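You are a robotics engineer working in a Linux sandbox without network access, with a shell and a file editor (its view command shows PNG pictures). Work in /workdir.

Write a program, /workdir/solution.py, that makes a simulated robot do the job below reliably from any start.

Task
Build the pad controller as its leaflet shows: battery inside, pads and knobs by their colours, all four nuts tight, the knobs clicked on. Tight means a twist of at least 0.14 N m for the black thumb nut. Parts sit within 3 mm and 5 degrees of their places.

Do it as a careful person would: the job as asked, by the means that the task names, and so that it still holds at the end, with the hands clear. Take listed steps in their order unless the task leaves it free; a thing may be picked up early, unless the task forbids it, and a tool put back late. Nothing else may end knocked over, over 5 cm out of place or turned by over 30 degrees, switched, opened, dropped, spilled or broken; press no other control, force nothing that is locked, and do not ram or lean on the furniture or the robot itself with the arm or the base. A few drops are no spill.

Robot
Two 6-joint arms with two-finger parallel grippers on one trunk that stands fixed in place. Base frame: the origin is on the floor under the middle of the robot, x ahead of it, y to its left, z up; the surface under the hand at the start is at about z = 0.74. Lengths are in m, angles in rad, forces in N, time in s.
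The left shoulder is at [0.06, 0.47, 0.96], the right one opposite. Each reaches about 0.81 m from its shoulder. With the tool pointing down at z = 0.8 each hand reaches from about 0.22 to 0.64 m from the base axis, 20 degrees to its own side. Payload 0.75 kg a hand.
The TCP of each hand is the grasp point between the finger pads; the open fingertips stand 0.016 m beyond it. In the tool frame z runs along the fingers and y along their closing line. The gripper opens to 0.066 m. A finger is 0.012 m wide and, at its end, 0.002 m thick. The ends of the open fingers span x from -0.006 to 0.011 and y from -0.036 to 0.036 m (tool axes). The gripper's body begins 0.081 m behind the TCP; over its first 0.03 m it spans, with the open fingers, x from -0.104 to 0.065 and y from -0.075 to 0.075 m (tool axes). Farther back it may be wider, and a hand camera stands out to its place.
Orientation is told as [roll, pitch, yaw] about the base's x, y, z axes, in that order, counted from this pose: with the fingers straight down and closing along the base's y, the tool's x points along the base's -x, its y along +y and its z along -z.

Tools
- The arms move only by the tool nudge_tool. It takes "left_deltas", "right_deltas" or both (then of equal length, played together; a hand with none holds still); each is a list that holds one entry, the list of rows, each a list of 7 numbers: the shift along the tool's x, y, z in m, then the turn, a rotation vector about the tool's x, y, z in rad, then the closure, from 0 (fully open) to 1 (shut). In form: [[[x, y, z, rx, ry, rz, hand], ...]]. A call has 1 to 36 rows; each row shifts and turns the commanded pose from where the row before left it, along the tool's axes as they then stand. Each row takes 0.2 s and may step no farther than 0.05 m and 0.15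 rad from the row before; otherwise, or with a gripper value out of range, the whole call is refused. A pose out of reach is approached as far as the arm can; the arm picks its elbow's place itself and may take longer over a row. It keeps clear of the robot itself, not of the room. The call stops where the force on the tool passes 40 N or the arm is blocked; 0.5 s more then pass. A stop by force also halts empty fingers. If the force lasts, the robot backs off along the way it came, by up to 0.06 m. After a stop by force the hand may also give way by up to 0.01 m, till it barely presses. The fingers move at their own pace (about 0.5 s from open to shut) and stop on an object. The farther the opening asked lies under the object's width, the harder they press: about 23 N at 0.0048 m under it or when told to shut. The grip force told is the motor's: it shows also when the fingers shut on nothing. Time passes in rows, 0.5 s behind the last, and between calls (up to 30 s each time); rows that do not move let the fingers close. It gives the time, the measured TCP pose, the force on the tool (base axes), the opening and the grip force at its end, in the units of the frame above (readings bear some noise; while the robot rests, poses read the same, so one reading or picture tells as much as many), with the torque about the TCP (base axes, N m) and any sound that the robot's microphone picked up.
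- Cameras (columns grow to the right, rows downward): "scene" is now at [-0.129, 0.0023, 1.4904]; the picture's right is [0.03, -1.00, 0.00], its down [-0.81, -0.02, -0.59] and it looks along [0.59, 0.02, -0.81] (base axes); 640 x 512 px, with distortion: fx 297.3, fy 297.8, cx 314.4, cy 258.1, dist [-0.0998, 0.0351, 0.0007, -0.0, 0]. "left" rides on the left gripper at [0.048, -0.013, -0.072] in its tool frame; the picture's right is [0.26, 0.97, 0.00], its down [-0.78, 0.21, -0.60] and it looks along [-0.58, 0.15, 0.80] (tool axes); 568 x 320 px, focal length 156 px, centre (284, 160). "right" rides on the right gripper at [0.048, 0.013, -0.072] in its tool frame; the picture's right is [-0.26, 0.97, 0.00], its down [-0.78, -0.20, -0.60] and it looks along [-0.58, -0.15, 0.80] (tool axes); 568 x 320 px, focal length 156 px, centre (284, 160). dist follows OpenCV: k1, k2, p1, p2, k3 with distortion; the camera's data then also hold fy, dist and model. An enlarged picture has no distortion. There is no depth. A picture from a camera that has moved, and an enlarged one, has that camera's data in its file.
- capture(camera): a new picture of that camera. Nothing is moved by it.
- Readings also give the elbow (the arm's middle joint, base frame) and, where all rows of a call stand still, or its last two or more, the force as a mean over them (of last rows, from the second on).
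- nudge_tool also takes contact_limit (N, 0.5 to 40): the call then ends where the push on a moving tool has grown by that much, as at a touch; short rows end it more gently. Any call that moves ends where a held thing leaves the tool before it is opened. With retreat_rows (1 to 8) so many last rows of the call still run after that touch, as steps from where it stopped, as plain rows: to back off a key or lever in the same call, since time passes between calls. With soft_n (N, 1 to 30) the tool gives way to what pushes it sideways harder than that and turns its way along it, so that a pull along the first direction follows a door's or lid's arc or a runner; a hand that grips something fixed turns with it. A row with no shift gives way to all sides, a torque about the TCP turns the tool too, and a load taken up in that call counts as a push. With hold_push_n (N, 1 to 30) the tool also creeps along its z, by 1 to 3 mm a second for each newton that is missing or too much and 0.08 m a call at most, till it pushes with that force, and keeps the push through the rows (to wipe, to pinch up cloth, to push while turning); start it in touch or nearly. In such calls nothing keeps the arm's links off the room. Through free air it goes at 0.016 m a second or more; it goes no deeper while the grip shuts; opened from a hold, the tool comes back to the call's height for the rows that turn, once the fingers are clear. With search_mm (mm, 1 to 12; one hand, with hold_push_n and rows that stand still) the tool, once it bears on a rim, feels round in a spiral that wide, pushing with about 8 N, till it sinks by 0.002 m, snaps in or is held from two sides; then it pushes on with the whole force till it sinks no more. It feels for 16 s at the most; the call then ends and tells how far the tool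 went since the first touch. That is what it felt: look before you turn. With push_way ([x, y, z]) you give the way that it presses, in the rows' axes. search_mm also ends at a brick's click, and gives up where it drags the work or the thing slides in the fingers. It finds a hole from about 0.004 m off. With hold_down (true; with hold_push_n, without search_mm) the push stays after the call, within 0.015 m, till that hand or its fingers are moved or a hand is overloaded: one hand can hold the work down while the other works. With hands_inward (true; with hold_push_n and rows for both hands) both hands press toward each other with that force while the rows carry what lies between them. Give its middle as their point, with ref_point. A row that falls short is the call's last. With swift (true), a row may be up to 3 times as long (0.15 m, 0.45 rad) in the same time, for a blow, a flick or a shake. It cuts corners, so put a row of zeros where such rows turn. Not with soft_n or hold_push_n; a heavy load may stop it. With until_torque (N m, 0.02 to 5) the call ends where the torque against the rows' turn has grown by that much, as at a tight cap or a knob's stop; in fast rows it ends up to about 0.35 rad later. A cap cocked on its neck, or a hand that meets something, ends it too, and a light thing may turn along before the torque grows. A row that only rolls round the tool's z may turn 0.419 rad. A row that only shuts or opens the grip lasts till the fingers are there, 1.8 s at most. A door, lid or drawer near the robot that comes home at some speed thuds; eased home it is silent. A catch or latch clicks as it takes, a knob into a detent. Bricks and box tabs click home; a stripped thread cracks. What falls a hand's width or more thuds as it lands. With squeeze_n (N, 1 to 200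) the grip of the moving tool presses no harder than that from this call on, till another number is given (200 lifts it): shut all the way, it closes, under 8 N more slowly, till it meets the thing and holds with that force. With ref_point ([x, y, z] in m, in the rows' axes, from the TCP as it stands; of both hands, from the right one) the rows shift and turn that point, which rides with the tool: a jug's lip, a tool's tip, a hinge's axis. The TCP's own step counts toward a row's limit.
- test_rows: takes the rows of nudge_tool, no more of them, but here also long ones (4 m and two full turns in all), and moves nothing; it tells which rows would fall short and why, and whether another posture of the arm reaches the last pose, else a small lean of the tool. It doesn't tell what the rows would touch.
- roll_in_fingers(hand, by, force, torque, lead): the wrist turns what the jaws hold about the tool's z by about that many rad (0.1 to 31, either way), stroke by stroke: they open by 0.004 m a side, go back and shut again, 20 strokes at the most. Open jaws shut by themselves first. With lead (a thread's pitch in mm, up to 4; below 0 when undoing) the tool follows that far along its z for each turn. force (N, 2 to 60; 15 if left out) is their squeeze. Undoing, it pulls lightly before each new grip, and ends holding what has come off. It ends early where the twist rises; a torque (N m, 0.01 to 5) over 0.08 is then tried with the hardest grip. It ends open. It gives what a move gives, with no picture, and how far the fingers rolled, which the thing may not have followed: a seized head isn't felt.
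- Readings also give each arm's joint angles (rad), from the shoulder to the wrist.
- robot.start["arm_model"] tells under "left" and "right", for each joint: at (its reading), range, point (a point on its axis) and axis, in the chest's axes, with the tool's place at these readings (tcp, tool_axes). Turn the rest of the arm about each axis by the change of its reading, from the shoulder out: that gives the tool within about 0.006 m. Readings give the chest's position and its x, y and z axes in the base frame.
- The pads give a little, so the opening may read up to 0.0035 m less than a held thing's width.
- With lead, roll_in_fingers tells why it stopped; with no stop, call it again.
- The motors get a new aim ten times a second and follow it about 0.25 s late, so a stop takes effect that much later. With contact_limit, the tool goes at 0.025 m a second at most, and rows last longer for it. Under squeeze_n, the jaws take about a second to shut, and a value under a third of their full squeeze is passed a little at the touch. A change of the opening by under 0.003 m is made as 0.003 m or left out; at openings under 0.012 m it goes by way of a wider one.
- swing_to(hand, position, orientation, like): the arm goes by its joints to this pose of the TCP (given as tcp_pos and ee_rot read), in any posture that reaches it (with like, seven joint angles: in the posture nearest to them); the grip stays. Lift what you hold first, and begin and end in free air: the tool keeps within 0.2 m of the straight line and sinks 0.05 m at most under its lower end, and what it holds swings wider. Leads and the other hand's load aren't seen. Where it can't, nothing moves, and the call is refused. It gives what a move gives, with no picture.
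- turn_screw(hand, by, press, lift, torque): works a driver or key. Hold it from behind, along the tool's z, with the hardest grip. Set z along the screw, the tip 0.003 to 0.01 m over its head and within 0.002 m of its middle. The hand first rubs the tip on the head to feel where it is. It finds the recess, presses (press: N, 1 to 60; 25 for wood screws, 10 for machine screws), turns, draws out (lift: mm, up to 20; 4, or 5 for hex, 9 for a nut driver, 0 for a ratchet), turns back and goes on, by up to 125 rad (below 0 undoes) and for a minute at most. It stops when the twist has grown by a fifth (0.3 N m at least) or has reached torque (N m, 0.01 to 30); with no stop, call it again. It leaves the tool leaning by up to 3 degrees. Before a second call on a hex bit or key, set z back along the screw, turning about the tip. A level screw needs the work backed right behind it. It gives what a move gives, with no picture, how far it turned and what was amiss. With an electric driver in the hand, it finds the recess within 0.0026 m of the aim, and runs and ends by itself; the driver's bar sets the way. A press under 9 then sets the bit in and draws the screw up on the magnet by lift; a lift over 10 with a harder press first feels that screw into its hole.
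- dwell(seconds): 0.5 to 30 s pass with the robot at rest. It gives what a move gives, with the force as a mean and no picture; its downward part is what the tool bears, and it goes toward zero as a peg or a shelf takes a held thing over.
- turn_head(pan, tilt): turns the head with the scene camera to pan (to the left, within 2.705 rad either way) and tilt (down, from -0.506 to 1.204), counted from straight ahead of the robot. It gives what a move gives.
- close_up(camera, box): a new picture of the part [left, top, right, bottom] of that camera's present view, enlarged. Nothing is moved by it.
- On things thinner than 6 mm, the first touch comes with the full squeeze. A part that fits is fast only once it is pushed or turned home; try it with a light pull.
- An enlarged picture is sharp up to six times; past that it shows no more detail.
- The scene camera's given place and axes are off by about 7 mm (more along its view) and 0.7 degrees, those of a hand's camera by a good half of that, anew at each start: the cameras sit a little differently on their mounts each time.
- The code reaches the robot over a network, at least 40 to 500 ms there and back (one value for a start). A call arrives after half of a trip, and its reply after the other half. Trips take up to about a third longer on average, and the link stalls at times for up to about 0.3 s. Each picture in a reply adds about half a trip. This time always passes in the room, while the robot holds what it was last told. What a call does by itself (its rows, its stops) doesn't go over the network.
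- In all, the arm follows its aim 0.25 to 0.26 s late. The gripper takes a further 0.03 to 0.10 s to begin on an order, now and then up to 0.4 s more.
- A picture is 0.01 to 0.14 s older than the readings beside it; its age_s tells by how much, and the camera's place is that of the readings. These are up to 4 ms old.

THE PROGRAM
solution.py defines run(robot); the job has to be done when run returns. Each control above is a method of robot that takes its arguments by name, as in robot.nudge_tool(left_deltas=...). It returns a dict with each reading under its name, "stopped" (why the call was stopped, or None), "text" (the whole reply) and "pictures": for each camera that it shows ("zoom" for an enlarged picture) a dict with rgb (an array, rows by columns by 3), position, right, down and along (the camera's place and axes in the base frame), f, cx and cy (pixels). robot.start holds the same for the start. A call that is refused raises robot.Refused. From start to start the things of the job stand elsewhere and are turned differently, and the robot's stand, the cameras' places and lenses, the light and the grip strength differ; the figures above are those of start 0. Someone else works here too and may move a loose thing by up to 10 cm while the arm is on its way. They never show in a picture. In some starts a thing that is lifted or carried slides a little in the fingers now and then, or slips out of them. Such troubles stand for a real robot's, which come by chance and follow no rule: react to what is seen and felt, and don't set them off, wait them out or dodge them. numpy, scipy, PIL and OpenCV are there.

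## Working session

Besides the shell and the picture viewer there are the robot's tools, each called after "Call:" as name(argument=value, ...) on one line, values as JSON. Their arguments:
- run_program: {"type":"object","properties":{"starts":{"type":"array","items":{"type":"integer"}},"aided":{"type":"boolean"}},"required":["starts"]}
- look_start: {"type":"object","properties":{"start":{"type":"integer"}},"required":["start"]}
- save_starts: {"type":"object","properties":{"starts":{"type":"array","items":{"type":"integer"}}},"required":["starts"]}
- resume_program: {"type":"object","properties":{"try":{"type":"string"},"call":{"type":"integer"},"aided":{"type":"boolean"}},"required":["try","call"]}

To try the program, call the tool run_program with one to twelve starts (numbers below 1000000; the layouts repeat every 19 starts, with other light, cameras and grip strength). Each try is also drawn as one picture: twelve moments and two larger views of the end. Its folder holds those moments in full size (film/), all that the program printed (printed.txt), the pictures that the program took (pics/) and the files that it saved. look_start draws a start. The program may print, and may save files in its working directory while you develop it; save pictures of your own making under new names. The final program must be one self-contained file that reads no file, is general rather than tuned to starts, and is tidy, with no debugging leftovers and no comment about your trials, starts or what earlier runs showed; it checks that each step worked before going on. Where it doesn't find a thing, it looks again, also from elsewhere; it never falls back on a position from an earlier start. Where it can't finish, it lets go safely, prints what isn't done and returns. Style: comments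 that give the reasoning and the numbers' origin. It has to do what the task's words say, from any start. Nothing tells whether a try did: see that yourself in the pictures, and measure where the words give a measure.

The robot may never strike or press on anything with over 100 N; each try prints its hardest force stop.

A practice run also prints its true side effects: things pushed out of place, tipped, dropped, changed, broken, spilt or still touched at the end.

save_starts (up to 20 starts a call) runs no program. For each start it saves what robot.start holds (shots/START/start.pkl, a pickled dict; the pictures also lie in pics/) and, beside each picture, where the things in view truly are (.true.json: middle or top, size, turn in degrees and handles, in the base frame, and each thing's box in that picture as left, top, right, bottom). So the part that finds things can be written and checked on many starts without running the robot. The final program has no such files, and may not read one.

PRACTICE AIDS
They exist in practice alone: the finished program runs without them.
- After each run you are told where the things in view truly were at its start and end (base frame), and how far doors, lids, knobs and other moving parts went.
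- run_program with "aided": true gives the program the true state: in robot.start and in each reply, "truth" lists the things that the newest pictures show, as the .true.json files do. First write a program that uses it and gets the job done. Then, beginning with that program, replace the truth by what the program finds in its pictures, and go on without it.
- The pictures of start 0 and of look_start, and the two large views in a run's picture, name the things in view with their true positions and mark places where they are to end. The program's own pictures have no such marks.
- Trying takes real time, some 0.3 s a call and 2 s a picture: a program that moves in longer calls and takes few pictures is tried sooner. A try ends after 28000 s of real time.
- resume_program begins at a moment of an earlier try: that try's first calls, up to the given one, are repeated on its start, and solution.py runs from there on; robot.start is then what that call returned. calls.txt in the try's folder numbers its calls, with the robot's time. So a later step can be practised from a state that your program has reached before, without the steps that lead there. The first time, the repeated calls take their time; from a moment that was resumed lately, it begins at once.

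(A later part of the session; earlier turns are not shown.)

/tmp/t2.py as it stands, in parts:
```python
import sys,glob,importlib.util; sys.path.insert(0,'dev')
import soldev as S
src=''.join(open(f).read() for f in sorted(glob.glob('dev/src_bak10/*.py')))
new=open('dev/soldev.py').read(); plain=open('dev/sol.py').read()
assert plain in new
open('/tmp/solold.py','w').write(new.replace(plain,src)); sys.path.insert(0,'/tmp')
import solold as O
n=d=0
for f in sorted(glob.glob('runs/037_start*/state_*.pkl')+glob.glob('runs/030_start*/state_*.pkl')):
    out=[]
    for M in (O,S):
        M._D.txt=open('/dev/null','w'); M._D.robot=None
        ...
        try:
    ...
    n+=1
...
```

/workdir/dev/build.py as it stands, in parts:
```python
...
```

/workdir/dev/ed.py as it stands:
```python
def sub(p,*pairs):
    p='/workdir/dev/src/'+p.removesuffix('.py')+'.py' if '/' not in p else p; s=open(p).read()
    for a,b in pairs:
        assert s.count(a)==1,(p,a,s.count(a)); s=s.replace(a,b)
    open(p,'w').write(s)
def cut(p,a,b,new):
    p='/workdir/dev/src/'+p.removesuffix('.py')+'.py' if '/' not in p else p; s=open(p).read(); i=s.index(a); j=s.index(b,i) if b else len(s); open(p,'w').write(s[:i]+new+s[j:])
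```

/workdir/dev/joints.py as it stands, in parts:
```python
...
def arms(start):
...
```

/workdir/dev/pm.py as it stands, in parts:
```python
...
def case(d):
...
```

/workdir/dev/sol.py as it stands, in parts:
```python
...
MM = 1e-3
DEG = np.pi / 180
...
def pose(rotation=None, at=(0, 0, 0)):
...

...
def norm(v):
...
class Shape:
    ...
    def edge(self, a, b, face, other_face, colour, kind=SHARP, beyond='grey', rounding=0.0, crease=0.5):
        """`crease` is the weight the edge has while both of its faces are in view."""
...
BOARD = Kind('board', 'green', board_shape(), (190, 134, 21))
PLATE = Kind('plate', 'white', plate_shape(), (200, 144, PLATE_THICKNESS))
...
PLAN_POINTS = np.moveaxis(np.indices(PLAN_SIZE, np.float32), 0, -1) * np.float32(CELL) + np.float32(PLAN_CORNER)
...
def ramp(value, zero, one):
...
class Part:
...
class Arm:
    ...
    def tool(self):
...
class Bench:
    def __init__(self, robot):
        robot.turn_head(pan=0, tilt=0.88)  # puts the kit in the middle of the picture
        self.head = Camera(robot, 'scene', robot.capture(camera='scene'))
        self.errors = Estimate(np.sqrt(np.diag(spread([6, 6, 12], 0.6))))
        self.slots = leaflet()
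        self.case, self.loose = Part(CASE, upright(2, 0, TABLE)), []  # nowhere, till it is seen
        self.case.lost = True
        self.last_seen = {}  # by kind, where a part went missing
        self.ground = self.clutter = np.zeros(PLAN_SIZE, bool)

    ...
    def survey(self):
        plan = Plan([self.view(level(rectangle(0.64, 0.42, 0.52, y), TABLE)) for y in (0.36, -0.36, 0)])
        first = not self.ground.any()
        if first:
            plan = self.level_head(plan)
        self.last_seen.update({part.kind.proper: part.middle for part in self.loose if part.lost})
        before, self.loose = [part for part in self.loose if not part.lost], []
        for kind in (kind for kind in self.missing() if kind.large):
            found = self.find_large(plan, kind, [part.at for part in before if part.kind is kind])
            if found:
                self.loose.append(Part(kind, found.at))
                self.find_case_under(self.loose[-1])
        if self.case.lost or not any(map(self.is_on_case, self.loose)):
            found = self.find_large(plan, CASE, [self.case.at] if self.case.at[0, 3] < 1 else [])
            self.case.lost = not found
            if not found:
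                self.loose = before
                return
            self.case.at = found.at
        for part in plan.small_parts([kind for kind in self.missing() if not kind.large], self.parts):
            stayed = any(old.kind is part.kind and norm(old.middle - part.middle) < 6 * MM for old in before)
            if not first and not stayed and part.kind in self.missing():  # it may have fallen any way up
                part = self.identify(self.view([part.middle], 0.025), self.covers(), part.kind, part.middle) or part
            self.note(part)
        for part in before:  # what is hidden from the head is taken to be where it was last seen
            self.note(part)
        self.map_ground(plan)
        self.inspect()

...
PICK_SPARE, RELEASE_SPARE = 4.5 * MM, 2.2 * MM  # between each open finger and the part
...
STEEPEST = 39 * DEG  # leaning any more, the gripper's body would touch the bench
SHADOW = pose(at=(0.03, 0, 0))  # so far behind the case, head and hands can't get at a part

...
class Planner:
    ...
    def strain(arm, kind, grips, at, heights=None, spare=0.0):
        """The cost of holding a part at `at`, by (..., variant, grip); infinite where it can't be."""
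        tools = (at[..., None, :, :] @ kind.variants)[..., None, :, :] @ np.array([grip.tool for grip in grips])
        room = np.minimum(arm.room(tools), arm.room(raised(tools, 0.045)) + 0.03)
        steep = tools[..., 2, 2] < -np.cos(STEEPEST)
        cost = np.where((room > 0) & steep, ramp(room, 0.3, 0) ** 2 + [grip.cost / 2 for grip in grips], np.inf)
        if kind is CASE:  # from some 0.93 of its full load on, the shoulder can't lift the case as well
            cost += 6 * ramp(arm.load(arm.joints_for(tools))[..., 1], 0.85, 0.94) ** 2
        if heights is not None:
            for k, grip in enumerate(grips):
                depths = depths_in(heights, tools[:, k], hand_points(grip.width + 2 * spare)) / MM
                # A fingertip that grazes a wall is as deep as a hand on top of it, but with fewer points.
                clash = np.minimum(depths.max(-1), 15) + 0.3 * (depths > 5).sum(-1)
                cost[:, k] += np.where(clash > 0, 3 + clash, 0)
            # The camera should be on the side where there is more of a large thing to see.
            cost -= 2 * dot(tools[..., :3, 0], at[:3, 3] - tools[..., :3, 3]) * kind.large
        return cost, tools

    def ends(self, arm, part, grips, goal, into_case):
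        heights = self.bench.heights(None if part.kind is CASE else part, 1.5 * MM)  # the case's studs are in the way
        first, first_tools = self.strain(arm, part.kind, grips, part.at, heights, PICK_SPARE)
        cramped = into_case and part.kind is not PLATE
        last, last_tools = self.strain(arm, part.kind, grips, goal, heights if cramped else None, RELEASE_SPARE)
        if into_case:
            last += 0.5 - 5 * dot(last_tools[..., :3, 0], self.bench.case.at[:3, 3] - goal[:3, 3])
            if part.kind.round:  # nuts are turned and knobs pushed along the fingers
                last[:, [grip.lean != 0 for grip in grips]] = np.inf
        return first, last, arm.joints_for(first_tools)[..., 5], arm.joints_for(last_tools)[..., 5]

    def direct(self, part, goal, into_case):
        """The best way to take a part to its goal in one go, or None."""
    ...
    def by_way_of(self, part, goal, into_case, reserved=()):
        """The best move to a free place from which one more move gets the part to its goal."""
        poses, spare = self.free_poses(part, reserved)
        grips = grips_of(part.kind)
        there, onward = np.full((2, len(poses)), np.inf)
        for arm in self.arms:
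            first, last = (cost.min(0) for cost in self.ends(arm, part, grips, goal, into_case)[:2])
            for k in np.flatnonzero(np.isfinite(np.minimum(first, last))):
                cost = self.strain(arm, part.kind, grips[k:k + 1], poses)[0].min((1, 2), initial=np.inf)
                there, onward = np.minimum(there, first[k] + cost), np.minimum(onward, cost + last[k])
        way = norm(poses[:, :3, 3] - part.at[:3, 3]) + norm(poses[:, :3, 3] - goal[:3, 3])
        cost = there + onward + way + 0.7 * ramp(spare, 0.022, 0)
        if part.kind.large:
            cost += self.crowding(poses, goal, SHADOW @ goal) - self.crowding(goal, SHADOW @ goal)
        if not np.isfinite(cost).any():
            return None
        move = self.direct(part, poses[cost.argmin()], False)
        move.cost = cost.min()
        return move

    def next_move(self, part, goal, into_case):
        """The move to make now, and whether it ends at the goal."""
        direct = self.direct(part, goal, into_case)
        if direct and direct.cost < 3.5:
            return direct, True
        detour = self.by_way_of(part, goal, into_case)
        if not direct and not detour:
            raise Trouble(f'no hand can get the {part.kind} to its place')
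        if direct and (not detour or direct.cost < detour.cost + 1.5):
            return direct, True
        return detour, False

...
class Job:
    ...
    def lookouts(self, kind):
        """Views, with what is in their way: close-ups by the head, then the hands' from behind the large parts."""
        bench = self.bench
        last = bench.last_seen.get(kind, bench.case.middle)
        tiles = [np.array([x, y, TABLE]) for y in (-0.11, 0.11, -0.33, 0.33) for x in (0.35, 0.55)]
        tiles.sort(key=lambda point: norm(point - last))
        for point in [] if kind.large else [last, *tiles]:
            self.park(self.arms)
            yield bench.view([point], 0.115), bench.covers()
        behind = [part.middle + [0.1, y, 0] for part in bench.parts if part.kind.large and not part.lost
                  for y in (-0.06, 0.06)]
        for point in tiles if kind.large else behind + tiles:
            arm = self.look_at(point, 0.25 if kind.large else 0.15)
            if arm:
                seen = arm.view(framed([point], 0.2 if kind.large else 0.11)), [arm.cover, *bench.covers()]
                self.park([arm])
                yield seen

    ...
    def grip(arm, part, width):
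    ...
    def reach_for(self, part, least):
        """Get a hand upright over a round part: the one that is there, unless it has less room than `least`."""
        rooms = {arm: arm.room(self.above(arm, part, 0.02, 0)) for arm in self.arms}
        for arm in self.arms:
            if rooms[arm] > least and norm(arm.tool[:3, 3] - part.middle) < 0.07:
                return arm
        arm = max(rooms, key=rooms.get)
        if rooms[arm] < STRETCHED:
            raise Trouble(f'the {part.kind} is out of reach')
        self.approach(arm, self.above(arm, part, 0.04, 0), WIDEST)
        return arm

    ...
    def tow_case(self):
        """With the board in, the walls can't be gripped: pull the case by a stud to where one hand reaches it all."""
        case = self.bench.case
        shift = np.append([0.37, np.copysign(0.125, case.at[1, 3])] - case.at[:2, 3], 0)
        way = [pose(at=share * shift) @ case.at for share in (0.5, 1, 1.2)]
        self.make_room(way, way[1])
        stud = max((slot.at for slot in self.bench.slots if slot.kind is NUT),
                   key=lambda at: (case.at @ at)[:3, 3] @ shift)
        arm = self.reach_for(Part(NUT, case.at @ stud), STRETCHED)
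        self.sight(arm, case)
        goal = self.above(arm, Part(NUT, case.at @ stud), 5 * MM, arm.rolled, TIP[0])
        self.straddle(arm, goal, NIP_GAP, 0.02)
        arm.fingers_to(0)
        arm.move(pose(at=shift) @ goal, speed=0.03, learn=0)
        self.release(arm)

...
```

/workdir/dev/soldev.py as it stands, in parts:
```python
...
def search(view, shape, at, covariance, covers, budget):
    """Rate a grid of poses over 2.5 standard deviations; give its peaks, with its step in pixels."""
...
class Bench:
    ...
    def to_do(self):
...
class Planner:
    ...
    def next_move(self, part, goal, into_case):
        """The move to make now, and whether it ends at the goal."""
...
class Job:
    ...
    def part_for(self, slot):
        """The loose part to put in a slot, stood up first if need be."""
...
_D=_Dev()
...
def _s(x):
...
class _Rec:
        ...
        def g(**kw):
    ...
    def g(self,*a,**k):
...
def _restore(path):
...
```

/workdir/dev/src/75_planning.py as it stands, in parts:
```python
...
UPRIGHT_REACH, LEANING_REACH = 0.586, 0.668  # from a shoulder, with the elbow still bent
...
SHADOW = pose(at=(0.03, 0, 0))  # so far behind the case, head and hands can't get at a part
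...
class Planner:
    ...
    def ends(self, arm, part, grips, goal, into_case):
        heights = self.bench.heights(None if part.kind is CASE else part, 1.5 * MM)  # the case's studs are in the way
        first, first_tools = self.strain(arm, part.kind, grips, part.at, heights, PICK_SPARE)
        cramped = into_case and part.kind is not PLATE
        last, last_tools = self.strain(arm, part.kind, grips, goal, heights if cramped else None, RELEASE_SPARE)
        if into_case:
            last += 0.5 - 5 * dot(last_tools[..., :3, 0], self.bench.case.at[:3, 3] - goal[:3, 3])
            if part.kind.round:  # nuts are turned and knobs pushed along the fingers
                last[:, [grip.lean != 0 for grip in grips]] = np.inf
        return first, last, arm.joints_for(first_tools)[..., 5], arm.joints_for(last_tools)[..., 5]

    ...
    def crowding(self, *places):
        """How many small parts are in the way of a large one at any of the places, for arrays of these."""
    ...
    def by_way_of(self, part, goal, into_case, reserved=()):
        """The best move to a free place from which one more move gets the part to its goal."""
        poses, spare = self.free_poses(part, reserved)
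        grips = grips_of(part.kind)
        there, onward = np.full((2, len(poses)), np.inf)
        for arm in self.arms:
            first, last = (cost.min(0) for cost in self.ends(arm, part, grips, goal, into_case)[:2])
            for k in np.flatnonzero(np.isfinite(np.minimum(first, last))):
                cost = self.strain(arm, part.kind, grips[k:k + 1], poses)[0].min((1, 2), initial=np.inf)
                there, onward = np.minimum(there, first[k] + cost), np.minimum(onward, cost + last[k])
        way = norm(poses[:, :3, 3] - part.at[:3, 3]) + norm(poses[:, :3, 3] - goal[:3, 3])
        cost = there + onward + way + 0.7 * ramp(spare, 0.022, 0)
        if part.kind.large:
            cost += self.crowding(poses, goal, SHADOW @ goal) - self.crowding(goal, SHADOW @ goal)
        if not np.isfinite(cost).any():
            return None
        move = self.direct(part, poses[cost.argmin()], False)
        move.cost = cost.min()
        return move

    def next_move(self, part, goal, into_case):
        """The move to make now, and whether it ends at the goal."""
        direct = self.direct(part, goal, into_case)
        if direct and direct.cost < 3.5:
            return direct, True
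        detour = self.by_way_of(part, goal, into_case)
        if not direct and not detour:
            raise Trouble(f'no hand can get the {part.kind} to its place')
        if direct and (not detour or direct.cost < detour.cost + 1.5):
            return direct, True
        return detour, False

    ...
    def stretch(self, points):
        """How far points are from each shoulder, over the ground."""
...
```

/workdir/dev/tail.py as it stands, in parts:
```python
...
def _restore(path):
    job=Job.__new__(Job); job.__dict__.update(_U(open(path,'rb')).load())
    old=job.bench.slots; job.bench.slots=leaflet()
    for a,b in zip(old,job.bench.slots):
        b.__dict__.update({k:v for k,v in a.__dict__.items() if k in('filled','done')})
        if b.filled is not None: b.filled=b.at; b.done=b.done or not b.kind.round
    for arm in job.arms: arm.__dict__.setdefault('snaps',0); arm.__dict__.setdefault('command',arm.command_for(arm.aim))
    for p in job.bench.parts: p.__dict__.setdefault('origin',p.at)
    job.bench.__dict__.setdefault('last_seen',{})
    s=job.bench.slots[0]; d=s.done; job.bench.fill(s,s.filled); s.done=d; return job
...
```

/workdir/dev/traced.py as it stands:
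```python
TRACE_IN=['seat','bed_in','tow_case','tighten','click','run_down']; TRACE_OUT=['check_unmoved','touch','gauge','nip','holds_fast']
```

```bash
cd /workdir && python dev/build.py final; python dev/judge.py 041 | cut -c1-200; n=$(grep -n "held thing left" runs/041_start137/trace.txt | head -1 | cut -d: -f1); grep -n "TROUBLE" runs/041_start137/trace.txt | head -3 | cut -c1-120; m=$(grep -n "no hand can" runs/041_start137/trace.txt | head -1 | cut -d: -f1); sed -n "$((m-90)),$((m))p" runs/041_start137/trace.txt | grep -v "fit#.*inspect\|fit#.*find_large" | cut -c1-200 | tail -32
```

```text
041_start125 batt 1.1/0/0 dz0.4  boar 1.1/0/1  pad 1.4/0/1  plat 0.1/0/0  nut 1.5/0/0
041_start126 batt 1.4/0/1 dz-0.6  boar 1.1/0/0  pad 0.9/0/1  plat 0.1/0/0  nut 0.8/0/0  knob 1.2/0/0
041_start127 batt 0.7/0/0 dz-0.6  boar 1.1/0/0  pad 1.7/0/1  plat 1.4/0/0  nut 0.6/0/0
041_start128 batt 1.2/0/0 dz0.4  boar 0.4/0/0  pad 1.4/0/1  plat 1.4/0/1  nut 1.2/0/0
041_start129 batt 1.7/0/0 dz-0.6  boar 1.1/0/0  pad 1.1/0/2  plat 0.1/0/0  nut 0.9/0/0
041_start130 batt 1.2/0/0 dz0.4  boar 1.1/0/1  pad 1.3/0/1  plat 1.4/0/0  nut 1.1/0/0
041_start131 batt 1.1/0/0 dz0.4  boar 0.4/0/1  pad 1.4/0/3  plat 0.1/0/0  nut 1.0/0/0  knob 0.6/0/0
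041_start132 batt 0.8/0/0 dz-0.6  boar 1.1/0/0  pad 1.7/0/1  plat 0.1/0/0  nut 0.6/0/0
041_start133 batt 0.6/0/0 dz0.4  boar 1.1/0/0  pad 2.1/0/1  plat 1.0/0/1  nut 1.9/0/0  knob 1.1/0/0
041_start134 batt 1.2/0/0 dz0.4  boar 1.5/0/0  pad 2.2/0/1  plat 1.0/0/0  nut 1.2/0/0  knob 1.0/0/0
041_start136 batt 0.7/0/0 dz0.4  boar 0.4/0/0  pad 0.9/0/1  plat 1.0/0/0  nut 1.0/0/0  knob 0.2/0/0
041_start137 batt 1.7/0/1 dz-0.6  boar 1.1/0/1  pad 1.6/0/2  plat 1.0/0/0  nut 0.6/0/0
232: 228    337   TROUBLE pick the right arm stopped in row 2 (right hand): the held thing left the tool
1421:1487   1780   TROUBLE sight the orange knob is not where it was
1448:1496   1787 TROUBLE next_move no hand can get the orange knob to its place
1463   1745   !! nudge_tool None {'heard': 'snap'}
1463   1745   push 16 arr(6,) = None F[-0.6  0.  16.4] tool(384.4 10.2 72.6 y-52.7 t0.5)  
1466   1749   fingers_to 66.00 = None gap 65.6 tool(384.5 9.1 114.9 y-52.9 t1.3)  
1466   1749 STEP 19 slot orange knob [58. 45.]
1466   1749 by_way_of orange knob(423.4 -160.5 -0.0 y0.0 t0.1) (380.6 44.1 40.3 y91.2 t0.1) True = move right c2.7 lean-28 at[1.9 0.  5.8] gy0 ->(380.0 120.0 0.0 y60.0 t0.0)   
1466   1749 next_move orange knob(423.4 -160.5 -0.0 y0.0 t0.1) (380.6 44.1 40.3 y91.2 t0.1) True = move right c2.7 lean-28 at[1.9 0.  5.8] gy0 ->(380.0 120.0 0.0 y60.0 t0.0) False   
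1466   1749 > pick orange knob(423.4 -160.5 -0.0 y0.0 t0.1) move right c2.7 lean-28 at[1.9 0.  5.8] gy0 ->(380.0 120.0 0.0 y60.0 t0.0)
1469   1759     fit#316 sight s0.96 L90 d[-0.6  0.3 -0.3 -0.1 -0.2  0. ]
1469   1759   sight right orange knob(423.4 -160.5 -0.0 y120.0 t0.1) = None (423.5 -161.2 -0.2 y120.0 t0.0)   
1470   1760   settle (424.5 -163.1 37.6 y120.0 t28.0) 1.80 = 0.91   
1471   1761   settle (424.5 -163.1 25.6 y120.0 t28.0) 1.20 = 1.16   
1474   1764   fingers_to 0 = None gap 14.0 tool(425.1 -161.5 21.5 y120.1 t28.1)  
1476   1765     fit#317 sight_load s0.93 L52 d[ 0.3 -0.2 -0.1 -0.2 -0.   0.1]
1476   1765   sight_load right = None held tip-in-part [3.  0.1 5.7] up-in-tool [-28.1  -0.3] gap 14.0   
1476   1765 > set_down right (380.0 120.0 0.0 y60.0 t0.0)
1478   1771     fit#318 sight_load s0.96 L53 d[ 0.4 -0.1 -0.3  0.  -0.3  0. ]
1478   1771   sight_load right = None held tip-in-part [2.9 0.1 5.8] up-in-tool [-28.1  -0.3] gap 14.0   
1481   1774   settle (379.3 119.2 25.8 y60.1 t28.1) 2.00 = 1.78  [3 calls] 
1482   1775   lower right (379.3 119.2 21.8 y60.1 t28.1) = 5.97 F[3.  3.2 8.3] tool(381.0 120.3 27.8 y60.5 t28.7)  
1484   1777   fingers_to 25.00 = None gap 24.8 tool(379.1 121.6 28.1 y60.8 t28.8)  
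1486   1780   fingers_to 66.00 = None gap 66.0 tool(378.0 122.2 68.0 y60.9 t28.9)  
1487   1780     fit#319 sight s0.45 L90 d[14.3 -3.2 -2.3 -0.3  0.1 -0.1]
1487   1780   TROUBLE sight the orange knob is not where it was
1487   1780 > let_go 
1489   1782   fingers_to 66.00 = None gap 66.0 tool(377.5 121.3 105.3 y60.9 t28.5)  
1489   1782   > look_round 
1490   1787     > survey 
1495   1787       identify . . orange knob arr(3,) = None   
1496   1787     survey  = None case(426.3 -12.3 1.4 y90.9 t0.1); orange knob(745.1 203.2 -0.0 y-0.0 t0.1) [6 calls] [1.7 cpu]
1496   1787 STEP 19 slot orange knob [58. 45.]
1496   1787 by_way_of orange knob(745.1 203.2 -0.0 y-0.0 t0.1) (380.3 45.0 40.8 y90.9 t0.1) True = None   
1496   1787 TROUBLE next_move no hand can get the orange knob to its place
```

```bash
cd /workdir; grep "fit#32[0-9]" runs/041_start137/trace.txt | head -3 | cut -c1-100; python dev/show.py runs/041_start137 3 520 318 319 322- 325-
```

```text
1494   1787         fit#323 find_large s0.85 L1693 d[ 0.6  0.4  0.5 -0.1  0.  -0.3]
1494   1787         fit#323 find_large s0.87 L1642 d[-0.  0.  0.  0.  0. -0.]
1496   1787         fit#325 inspect s0.93 L86 d[0.8 0.1 0.9 0.5 0.9 1.1]
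```

View /tmp/a.png

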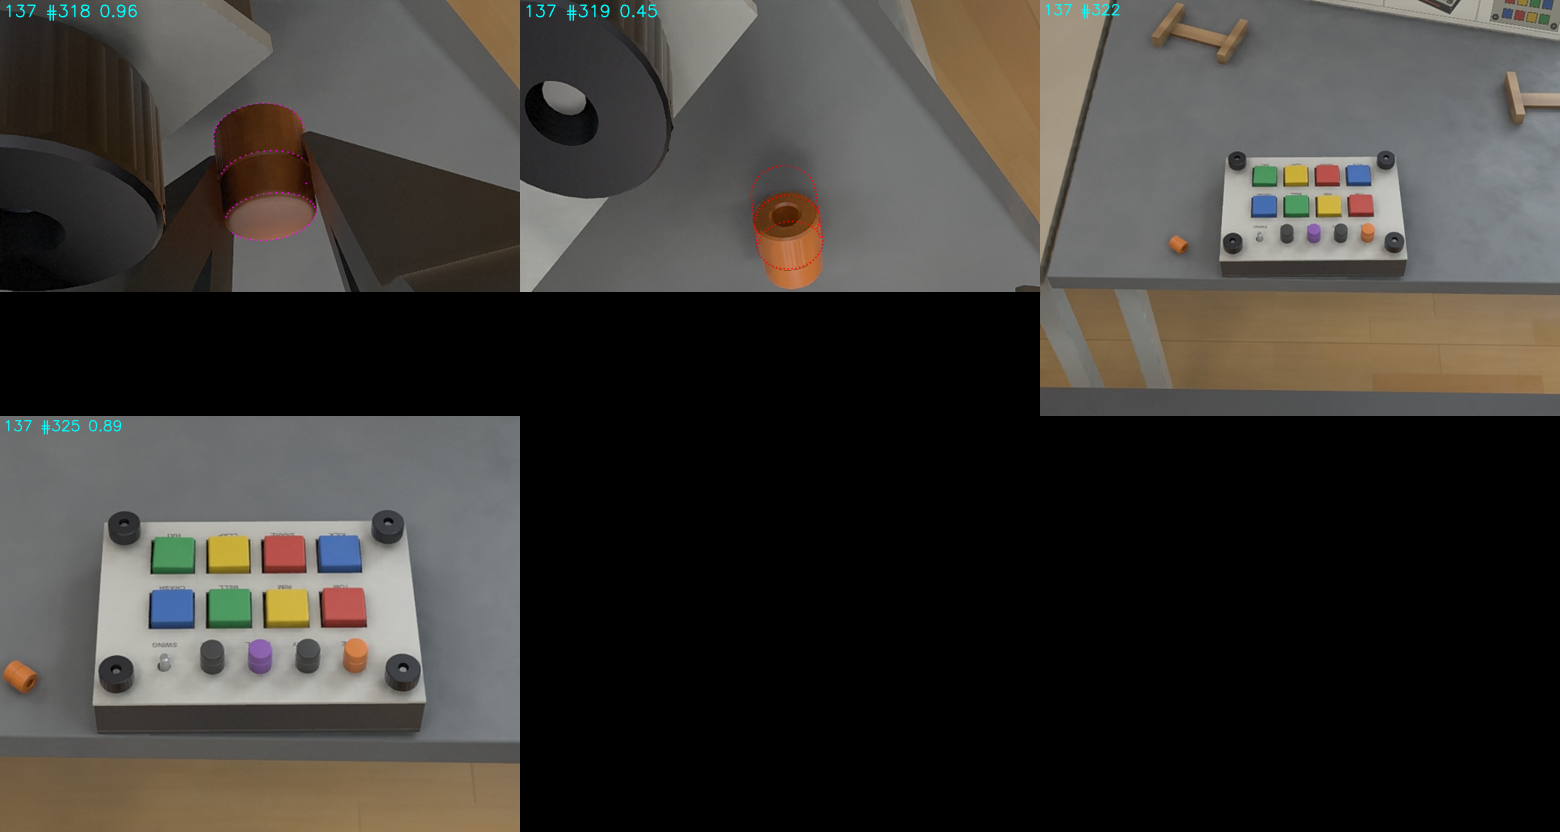

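```bash
cd /workdir && cp -r dev/src dev/src_bak11 && cat > /tmp/e.py <<'EOF'
import sys; sys.path.insert(0,'dev')
from ed import *
sub('75_planning',
('''        cramped = into_case and part.kind is not PLATE
        last, last_tools = self.strain(arm, part.kind, grips, goal, heights if cramped else None, RELEASE_SPARE)
''','''        cramped = not part.kind.large or (into_case and part.kind is BOARD)
        last, last_tools = self.strain(arm, part.kind, grips, goal, heights if cramped else None,
                                       RELEASE_SPARE if into_case else PICK_SPARE)
'''),
('''        if not np.isfinite(cost).any():
            return None
        move = self.direct(part, poses[cost.argmin()], False)
        move.cost = cost.min()
        return move
''','''
        def has_room_for_hands(k):
            return (self.direct(part, poses[k], False).cost < there[k] + CLASH
                    and self.direct(Part(part.kind, poses[k]), goal, into_case).cost < onward[k] + CLASH)

        ranked = [k for k in np.argsort(cost)[:60] if np.isfinite(cost[k])]
        if not ranked:
            return None
        best = next((k for k in ranked if part.kind.large or has_room_for_hands(k)), ranked[0])
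        move = self.direct(part, poses[best], False)
        move.cost = cost[best]
        return move
'''),
('np.where(clash > 0, 3 + clash, 0)','np.where(clash > 0, CLASH + clash, 0)'),
("SHADOW = pose(","CLASH = 3  # the least cost of a hand that would touch something; a joint at the end of its range costs 1\nSHADOW = pose("),
('''        if not direct and not detour:
''','''        if not direct and not detour:
            part.lost = True  # it may be something else that only looks like the part
'''))
sub('70_bench',
("self.last_seen = {}  # by kind, where a part went missing","self.missed = collections.defaultdict(list)  # by kind, where parts went missing"),
('''        self.last_seen.update({part.kind.proper: part.middle for part in self.loose if part.lost})
''','''        for part in self.loose:
            if part.lost:
                self.missed[part.kind.proper].insert(0, part.middle)
'''),
('''            stayed = any(old.kind is part.kind and norm(old.middle - part.middle) < 6 * MM for old in before)
''','''            stayed = any(old.kind is part.kind and norm(old.middle - part.middle) < 6 * MM for old in before)
            if not stayed and any(norm(spot - part.middle) < 6 * MM for spot in self.missed[part.kind]):
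                continue  # a hand has found nothing of use there, so this is left to a closer search
'''))
sub('80_job',
('''        last = bench.last_seen.get(kind, bench.case.middle)
''','''        missed = bench.missed[kind][:2] or [bench.case.middle]
'''),
('norm(point - last))','norm(point - missed[0]))'),('[last, *tiles]','missed + tiles'))
EOF
python /tmp/e.py; sed -i "s/job.bench.__dict__.setdefault('last_seen',{})/job.bench.__dict__.setdefault('missed',collections.defaultdict(list,{k:[v] for k,v in job.bench.__dict__.get('last_seen',{}).items()}))/" dev/tail.py; python dev/build.py; grep -n "last_seen" dev/src/*; sed -i "s/src_bak10/src_bak11/; s/runs\/037_start\*/runs\/041_start*/; s/+glob.glob('runs\/030_start\*\/state_\*.pkl')//" /tmp/t2.py; time timeout 570 python /tmp/t2.py | tail -60 | cut -c1-150; ls runs/041_start137/state_*19.pkl | head -3
```

```text
041_start127/state_0904_slot13.pkl nut 
   move right c2.5 lean-36 at[2.4 0.  7.9] gy0 ->(300.0 160.0 0.0 y60.0 t0.0) 
   move right c2.6 lean-28 at[1.9 0.  7.3] gy0 ->(300.0 140.0 0.0 y90.0 t0.0)
041_start130/state_0653_slot11.pkl nut 
   move right c2.4 lean-28 at[1.9 0.  7.3] gy0 ->(300.0 140.0 0.0 y60.0 t0.0) 
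   move right c2.4 lean20 at[-1.4  0.   6.7] gy0 ->(300.0 140.0 0.0 y-90.0 t0.0)
041_start130/state_1137_slot14.pkl nut 
   move right c2.2 lean28 at[-1.9  0.   7.3] gy0 ->(300.0 140.0 0.0 y-90.0 t0.0) 
   move right c2.2 lean20 at[-1.4  0.   6.7] gy0 ->(300.0 140.0 0.0 y-90.0 t0.0)
041_start130/state_1337_slot16.pkl black knob 
   move right c2.7 lean-28 at[1.9 0.  5.8] gy0 ->(300.0 140.0 0.0 y60.0 t0.0) 
   move right c2.7 lean-28 at[1.9 0.  5.8] gy0 ->(300.0 140.0 0.0 y90.0 t0.0)
041_start130/state_1373_slot16.pkl black knob 
   move right c2.9 lean-28 at[1.9 0.  5.8] gy0 ->(340.0 140.0 0.0 y60.0 t0.0) 
   move right c2.9 lean-28 at[1.9 0.  5.8] gy0 ->(340.0 140.0 0.0 y90.0 t0.0)
041_start131/state_1011_slot14.pkl nut 
   move right c2.1 lean-28 at[1.9 0.  7.3] gy0 ->(340.0 140.0 0.0 y60.0 t0.0) 
   move right c2.2 lean-28 at[1.9 0.  7.3] gy0 ->(340.0 120.0 0.0 y60.0 t0.0)
041_start137/state_0942_slot13.pkl nut 
   move right c3.1 lean-28 at[1.9 0.  7.3] gy0 ->(380.0 120.0 0.0 y60.0 t0.0) 
   move right c3.1 lean-28 at[5.4 0.  7.3] gy0 ->(380.0 120.0 0.0 y60.0 t0.0)
041_start137/state_1466_slot19.pkl orange knob 
   move right c2.7 lean-28 at[1.9 0.  5.8] gy0 ->(380.0 120.0 0.0 y60.0 t0.0) 
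   move right c2.7 lean-28 at[5.4 0.  5.8] gy0 ->(380.0 120.0 0.0 y60.0 t0.0)
265 8
runs/041_start137/state_1466_slot19.pkl
runs/041_start137/state_1496_slot19.pkl
runs/041_start137/state_1501_slot19.pkl
real	4m34.202s
user	4m33.251s
sys	0m0.618s
```

```bash
cd /workdir && cat > /tmp/e.py <<'EOF'
import sys; sys.path.insert(0,'dev')
from ed import *
sub('75_planning',
('''        cramped = not part.kind.large or (into_case and part.kind is BOARD)
        last, last_tools = self.strain(arm, part.kind, grips, goal, heights if cramped else None,
                                       RELEASE_SPARE if into_case else PICK_SPARE)
''','''        if not into_case:  # a place on the bench isn't measured closely, and one for a large part is yet to be cleared
            heights = None if part.kind.large else self.bench.heights(part, 6 * MM)
        last, last_tools = self.strain(arm, part.kind, grips, goal, None if part.kind is PLATE else heights,
                                       RELEASE_SPARE if into_case else PICK_SPARE)
'''),
('''        def has_room_for_hands(k):
''','''        def has_room_for_hands(k):  # the costs above leave clashes out, for speed
'''),
('there[k] + CLASH','there[k] + 1'),('onward[k] + CLASH','onward[k] + 1'),
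('np.where(clash > 0, CLASH + clash, 0)','np.where(clash > 0, 3 + clash, 0)'),
("CLASH = 3  # the least cost of a hand that would touch something; a joint at the end of its range costs 1\n",""))
EOF
python /tmp/e.py; python dev/build.py; cat > /tmp/t3.py <<'EOF'
import sys,glob,time,re; sys.path.insert(0,'dev'); sys.path.insert(0,'/tmp')
import soldev as S, solold as O
n=0
for d in sorted(glob.glob('runs/041_start*')):
    calls={int(l.split()[0]) for l in open(d+'/trace.txt') if re.search(r'next_move (nut|\w+ knob|\w+ pad).* False +(\[.*)?$',l)}
    for f in sorted(glob.glob(d+'/state_*.pkl')):
        if int(f.split('_')[-2]) not in calls: continue
        out=[]
        for M in (O,S):
            M._D.txt=open('/dev/null','w'); M._D.robot=None
            job=M._restore(f); slot=job.bench.to_do[0]; t=time.time()
            m,last=job.planner.next_move(job.part_for(slot),job.bench.case.at@slot.at,True); out.append(M._s(m)[5:])
        n+=1
        if out[0]!=out[1]: print(f[14:-4],out[0],'\n                     ',out[1],f'{time.time()-t:.1f}s')
print(n)
EOF
timeout 570 python /tmp/t3.py | sed 's/ gy0//; s/ t0.0//' | tail -50
```

```text
127/state_0904_slot13 right c2.5 lean-36 at[2.4 0.  7.9] ->(300.0 160.0 0.0 y60.0) 
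                      right c2.5 lean-28 at[1.9 0.  7.3] ->(300.0 140.0 0.0 y90.0) 1.1s
130/state_0653_slot11 right c2.4 lean-28 at[1.9 0.  7.3] ->(300.0 140.0 0.0 y60.0) 
                      right c2.4 lean-28 at[1.9 0.  7.3] ->(300.0 140.0 0.0 y90.0) 1.3s
130/state_1137_slot14 right c2.2 lean28 at[-1.9  0.   7.3] ->(300.0 140.0 0.0 y-90.0) 
                      left c17.3 lean-36 at[2.4 0.  7.9] ->(400.0 180.0 0.0 y-120.0) 2.1s
130/state_1337_slot16 right c2.7 lean-28 at[1.9 0.  5.8] ->(300.0 140.0 0.0 y60.0) 
                      right c2.7 lean-28 at[1.9 0.  5.8] ->(300.0 140.0 0.0 y90.0) 1.0s
131/state_1011_slot14 right c2.1 lean-28 at[1.9 0.  7.3] ->(340.0 140.0 0.0 y60.0) 
                      right c2.2 lean-28 at[1.9 0.  7.3] ->(340.0 120.0 0.0 y90.0) 0.9s
137/state_0942_slot13 right c3.1 lean-28 at[1.9 0.  7.3] ->(380.0 120.0 0.0 y60.0) 
                      right c3.1 lean-36 at[5.9 0.  7.9] ->(380.0 120.0 0.0 y90.0) 1.6s
22
```

```bash
cd /workdir && cat > /tmp/e.py <<'EOF'
import sys; sys.path.insert(0,'dev')
from ed import *
cut('75_planning','''        cost = there + onward + way + 0.7 * ramp(spare, 0.022, 0)''','''    def next_move(''','''        extra = way + 0.7 * ramp(spare, 0.022, 0)
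        if part.kind.large:
            extra += self.crowding(poses, goal, SHADOW @ goal) - self.crowding(goal, SHADOW @ goal)
        cost, best = there + onward + extra, None
        for k in np.argsort(cost)[:40]:
            if cost[k] + 1 >= (best.cost if best else np.inf):
                break
            move = self.direct(part, poses[k], False)
            if part.kind.large:
                move.cost = cost[k]
            else:  # for speed, the costs so far leave out what the hands would touch there
                move.cost += self.direct(Part(part.kind, poses[k]), goal, into_case).cost + extra[k]
            if not best or move.cost < best.cost:
                best = move
        return best

''')
sub('75_planning',
('''            if part.kind.round:  # nuts are turned and knobs pushed along the fingers
                last[:, [grip.lean != 0 for grip in grips]] = np.inf
''','''            if part.kind.round:  # these have least play, and an upright hand is the more exact
                last += [LEAN_ROUND * (grip.lean != 0) for grip in grips]
'''),("SHADOW = pose(","LEAN_ROUND = 0.5\nSHADOW = pose("))
sub('80_job',
('''        shift = np.append([0.37, np.copysign(0.125, case.at[1, 3])] - case.at[:2, 3], 0)
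''','''        shoulder = self.arms[self.planner.stretch(case.middle).argmin()].shoulder
        x = max(0.37, PLAN_POINTS[self.bench.ground][:, 0].min() + 0.1)  # off the trunk and the bench's edge
        inward = np.sqrt((UPRIGHT_REACH - 0.12) ** 2 - (x - shoulder[0]) ** 2)  # the studs are 0.104 m from the middle
        shift = np.append([x, shoulder[1] - np.copysign(inward, shoulder[1])] - case.at[:2, 3], 0)
'''))
EOF
python /tmp/e.py; python dev/build.py; grep -n -A22 "way = norm(poses" dev/src/75_planning.py | tail -6; timeout 570 python /tmp/t3.py | sed 's/ gy0//; s/ t0.[0-9]//' | tail -50
```

```text
187-    def next_move(self, part, goal, into_case):
188-        """The move to make now, and whether it ends at the goal."""
189-        direct = self.direct(part, goal, into_case)
190-        if direct and direct.cost < 3.5:
191-            return direct, True
192-        detour = self.by_way_of(part, goal, into_case)
125/state_0963_slot13 right c1.5 lean20 at[-1.4  0.   6.7] ->(300.0 100.0 0.0 y-90.0) 
                      right c1.0 lean-20 at[1.4 0.  6.7] ->(388.5 41.3 38.4 y60.4) 0.1s
127/state_0722_slot12 left c1.6 lean-28 at[1.9 0.  7.3] ->(340.0 160.0 0.0 y-120.0) 
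                      right c1.1 lean-20 at[1.4 0.  6.7] ->(279.7 84.6 39.3 y89.5) 0.1s
127/state_0904_slot13 right c2.5 lean-36 at[2.4 0.  7.9] ->(300.0 160.0 0.0 y60.0) 
                      right c1.7 lean-28 at[1.9 0.  7.3] ->(393.8 91.2 37.7 y60.4) 0.1s
128/state_0580_slot11 left c1.7 lean-28 at[1.9 0.  7.3] ->(420.0 140.0 0.0 y30.0) 
                      right c1.7 lean-28 at[1.9 0.  7.3] ->(452.1 65.5 39.6 y59.8) 0.1s
129/state_0866_slot13 right c1.6 lean20 at[-1.4  0.   6.7] ->(300.0 120.0 0.0 y-90.0) 
                      right c1.4 lean-20 at[1.4 0.  6.7] ->(414.9 71.9 37.7 y68.2) 0.1s
130/state_0653_slot11 right c2.4 lean-28 at[1.9 0.  7.3] ->(300.0 140.0 0.0 y60.0) 
                      right c1.1 lean-20 at[1.4 0.  6.7] ->(306.2 92.6 39.1 y90.1) 0.1s
130/state_1137_slot14 right c2.2 lean28 at[-1.9  0.   7.3] ->(300.0 140.0 0.0 y-90.0) 
                      right c1.7 lean-28 at[1.9 0.  7.3] ->(420.9 92.3 37.8 y61.7) 0.2s
130/state_1337_slot16 right c2.7 lean-28 at[1.9 0.  5.8] ->(300.0 140.0 0.0 y60.0) 
                      right c1.6 lean-10 at[0.7 0.  4.4] ->(411.1 35.7 38.9 y60.5) 0.1s
131/state_0584_slot11 right c1.4 lean-10 at[0.7 0.  5.9] ->(460.0 -180.0 0.0 y30.0) 
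                      right c1.0 lean-20 at[1.4 0.  6.7] ->(286.0 66.7 40.7 y119.7) 0.1s
131/state_1011_slot14 right c2.1 lean-28 at[1.9 0.  7.3] ->(340.0 140.0 0.0 y60.0) 
                      right c1.2 lean-20 at[1.4 0.  6.7] ->(405.5 66.6 39.6 y58.0) 0.2s
133/state_1013_slot14 right c1.7 lean20 at[-1.4  0.   6.7] ->(300.0 140.0 0.0 y-90.0) 
                      right c1.1 lean-20 at[1.4 0.  6.7] ->(409.7 68.7 40.5 y59.2) 0.2s
134/state_1102_slot14 right c1.5 lean20 at[-1.4  0.   6.7] ->(300.0 120.0 0.0 y-90.0) 
                      right c1.0 lean-20 at[1.4 0.  6.7] ->(399.2 45.0 38.8 y61.7) 0.2s
136/state_0371_slot4 left c1.9 lean0 at[0. 0. 5.] ->(320.0 40.0 0.0 y0.0) 
                      left c2.0 lean0 at[0. 0. 5.] ->(320.0 40.0 0.0 y0.0) 0.7s
136/state_0422_slot5 left c1.6 lean0 at[0. 0. 5.] ->(320.0 40.0 0.0 y-90.0) 
                      left c1.7 lean0 at[0. 0. 5.] ->(320.0 40.0 0.0 y-90.0) 0.7s
136/state_0538_slot8 left c1.6 lean0 at[0. 0. 5.] ->(320.0 40.0 0.0 y0.0) 
                      left c1.7 lean0 at[0. 0. 5.] ->(320.0 40.0 0.0 y0.0) 0.7s
136/state_0584_slot9 left c1.5 lean0 at[0. 0. 5.] ->(320.0 40.0 0.0 y0.0) 
                      left c1.6 lean0 at[0. 0. 5.] ->(320.0 40.0 0.0 y0.0) 0.7s
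136/state_0813_slot12 left c1.8 lean-20 at[1.4 0.  6.7] ->(340.0 40.0 0.0 y-120.0) 
                      right c1.6 lean-20 at[1.4 0.  6.7] ->(510.5 -206.2 39.6 y-40.4) 0.1s
136/state_1224_slot14 left c1.2 lean-10 at[0.7 0.  5.9] ->(340.0 40.0 0.0 y-30.0) 
                      left c1.8 lean20 at[-1.4  0.   6.7] ->(456.0 -48.1 39.3 y110.0) 0.1s
136/state_1521_slot17 left c0.7 lean0 at[0.  0.  3.5] ->(340.0 0.0 0.0 y90.0) 
                      right c1.6 lean-20 at[1.4 0.  5.2] ->(473.7 -135.8 38.9 y78.9) 0.1s
137/state_0769_slot12 right c2.9 lean-36 at[2.4 0.  7.9] ->(380.0 140.0 0.0 y60.0) 
                      right c1.2 lean-20 at[1.4 0.  6.7] ->(371.0 75.0 38.3 y89.3) 0.2s
137/state_0942_slot13 right c3.1 lean-28 at[1.9 0.  7.3] ->(380.0 120.0 0.0 y60.0) 
                      right c2.4 lean-36 at[2.4 0.  7.9] ->(487.0 71.8 39.5 y60.4) 0.1s
137/state_1466_slot19 right c2.7 lean-28 at[1.9 0.  5.8] ->(380.0 120.0 0.0 y60.0) 
                      right c1.1 lean-10 at[0.7 0.  4.4] ->(380.6 44.1 40.3 y91.2) 0.1s
22
```

```bash
cd /workdir && cat > /tmp/e.py <<'EOF'
import sys; sys.path.insert(0,'dev')
from ed import *
sub('80_job',
('''            if rooms[arm] > least and norm(arm.tool[:3, 3] - part.middle) < 0.07:
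''','''            there = norm(arm.tool[:3, 3] - part.middle) < 0.07 and arm.tool[2, 2] < -np.cos(7 * DEG)
            if there and rooms[arm] > least:
'''))
EOF
python /tmp/e.py; cat > dev/exp/lean.py <<'EOF'
_ends=Planner.ends
def _lean_ends(self,arm,part,grips,goal,into_case):
    a,b,c,d=_ends(self,arm,part,grips,goal,into_case)
    if into_case and part.kind.round: b=b-[1.6*(abs(g.lean)>15*DEG) for g in grips]
    return a,b,c,d
Planner.ends=_lean_ends
EOF
python dev/build.py dev exp=dev/exp/lean.py
```

```text
(no output)
```

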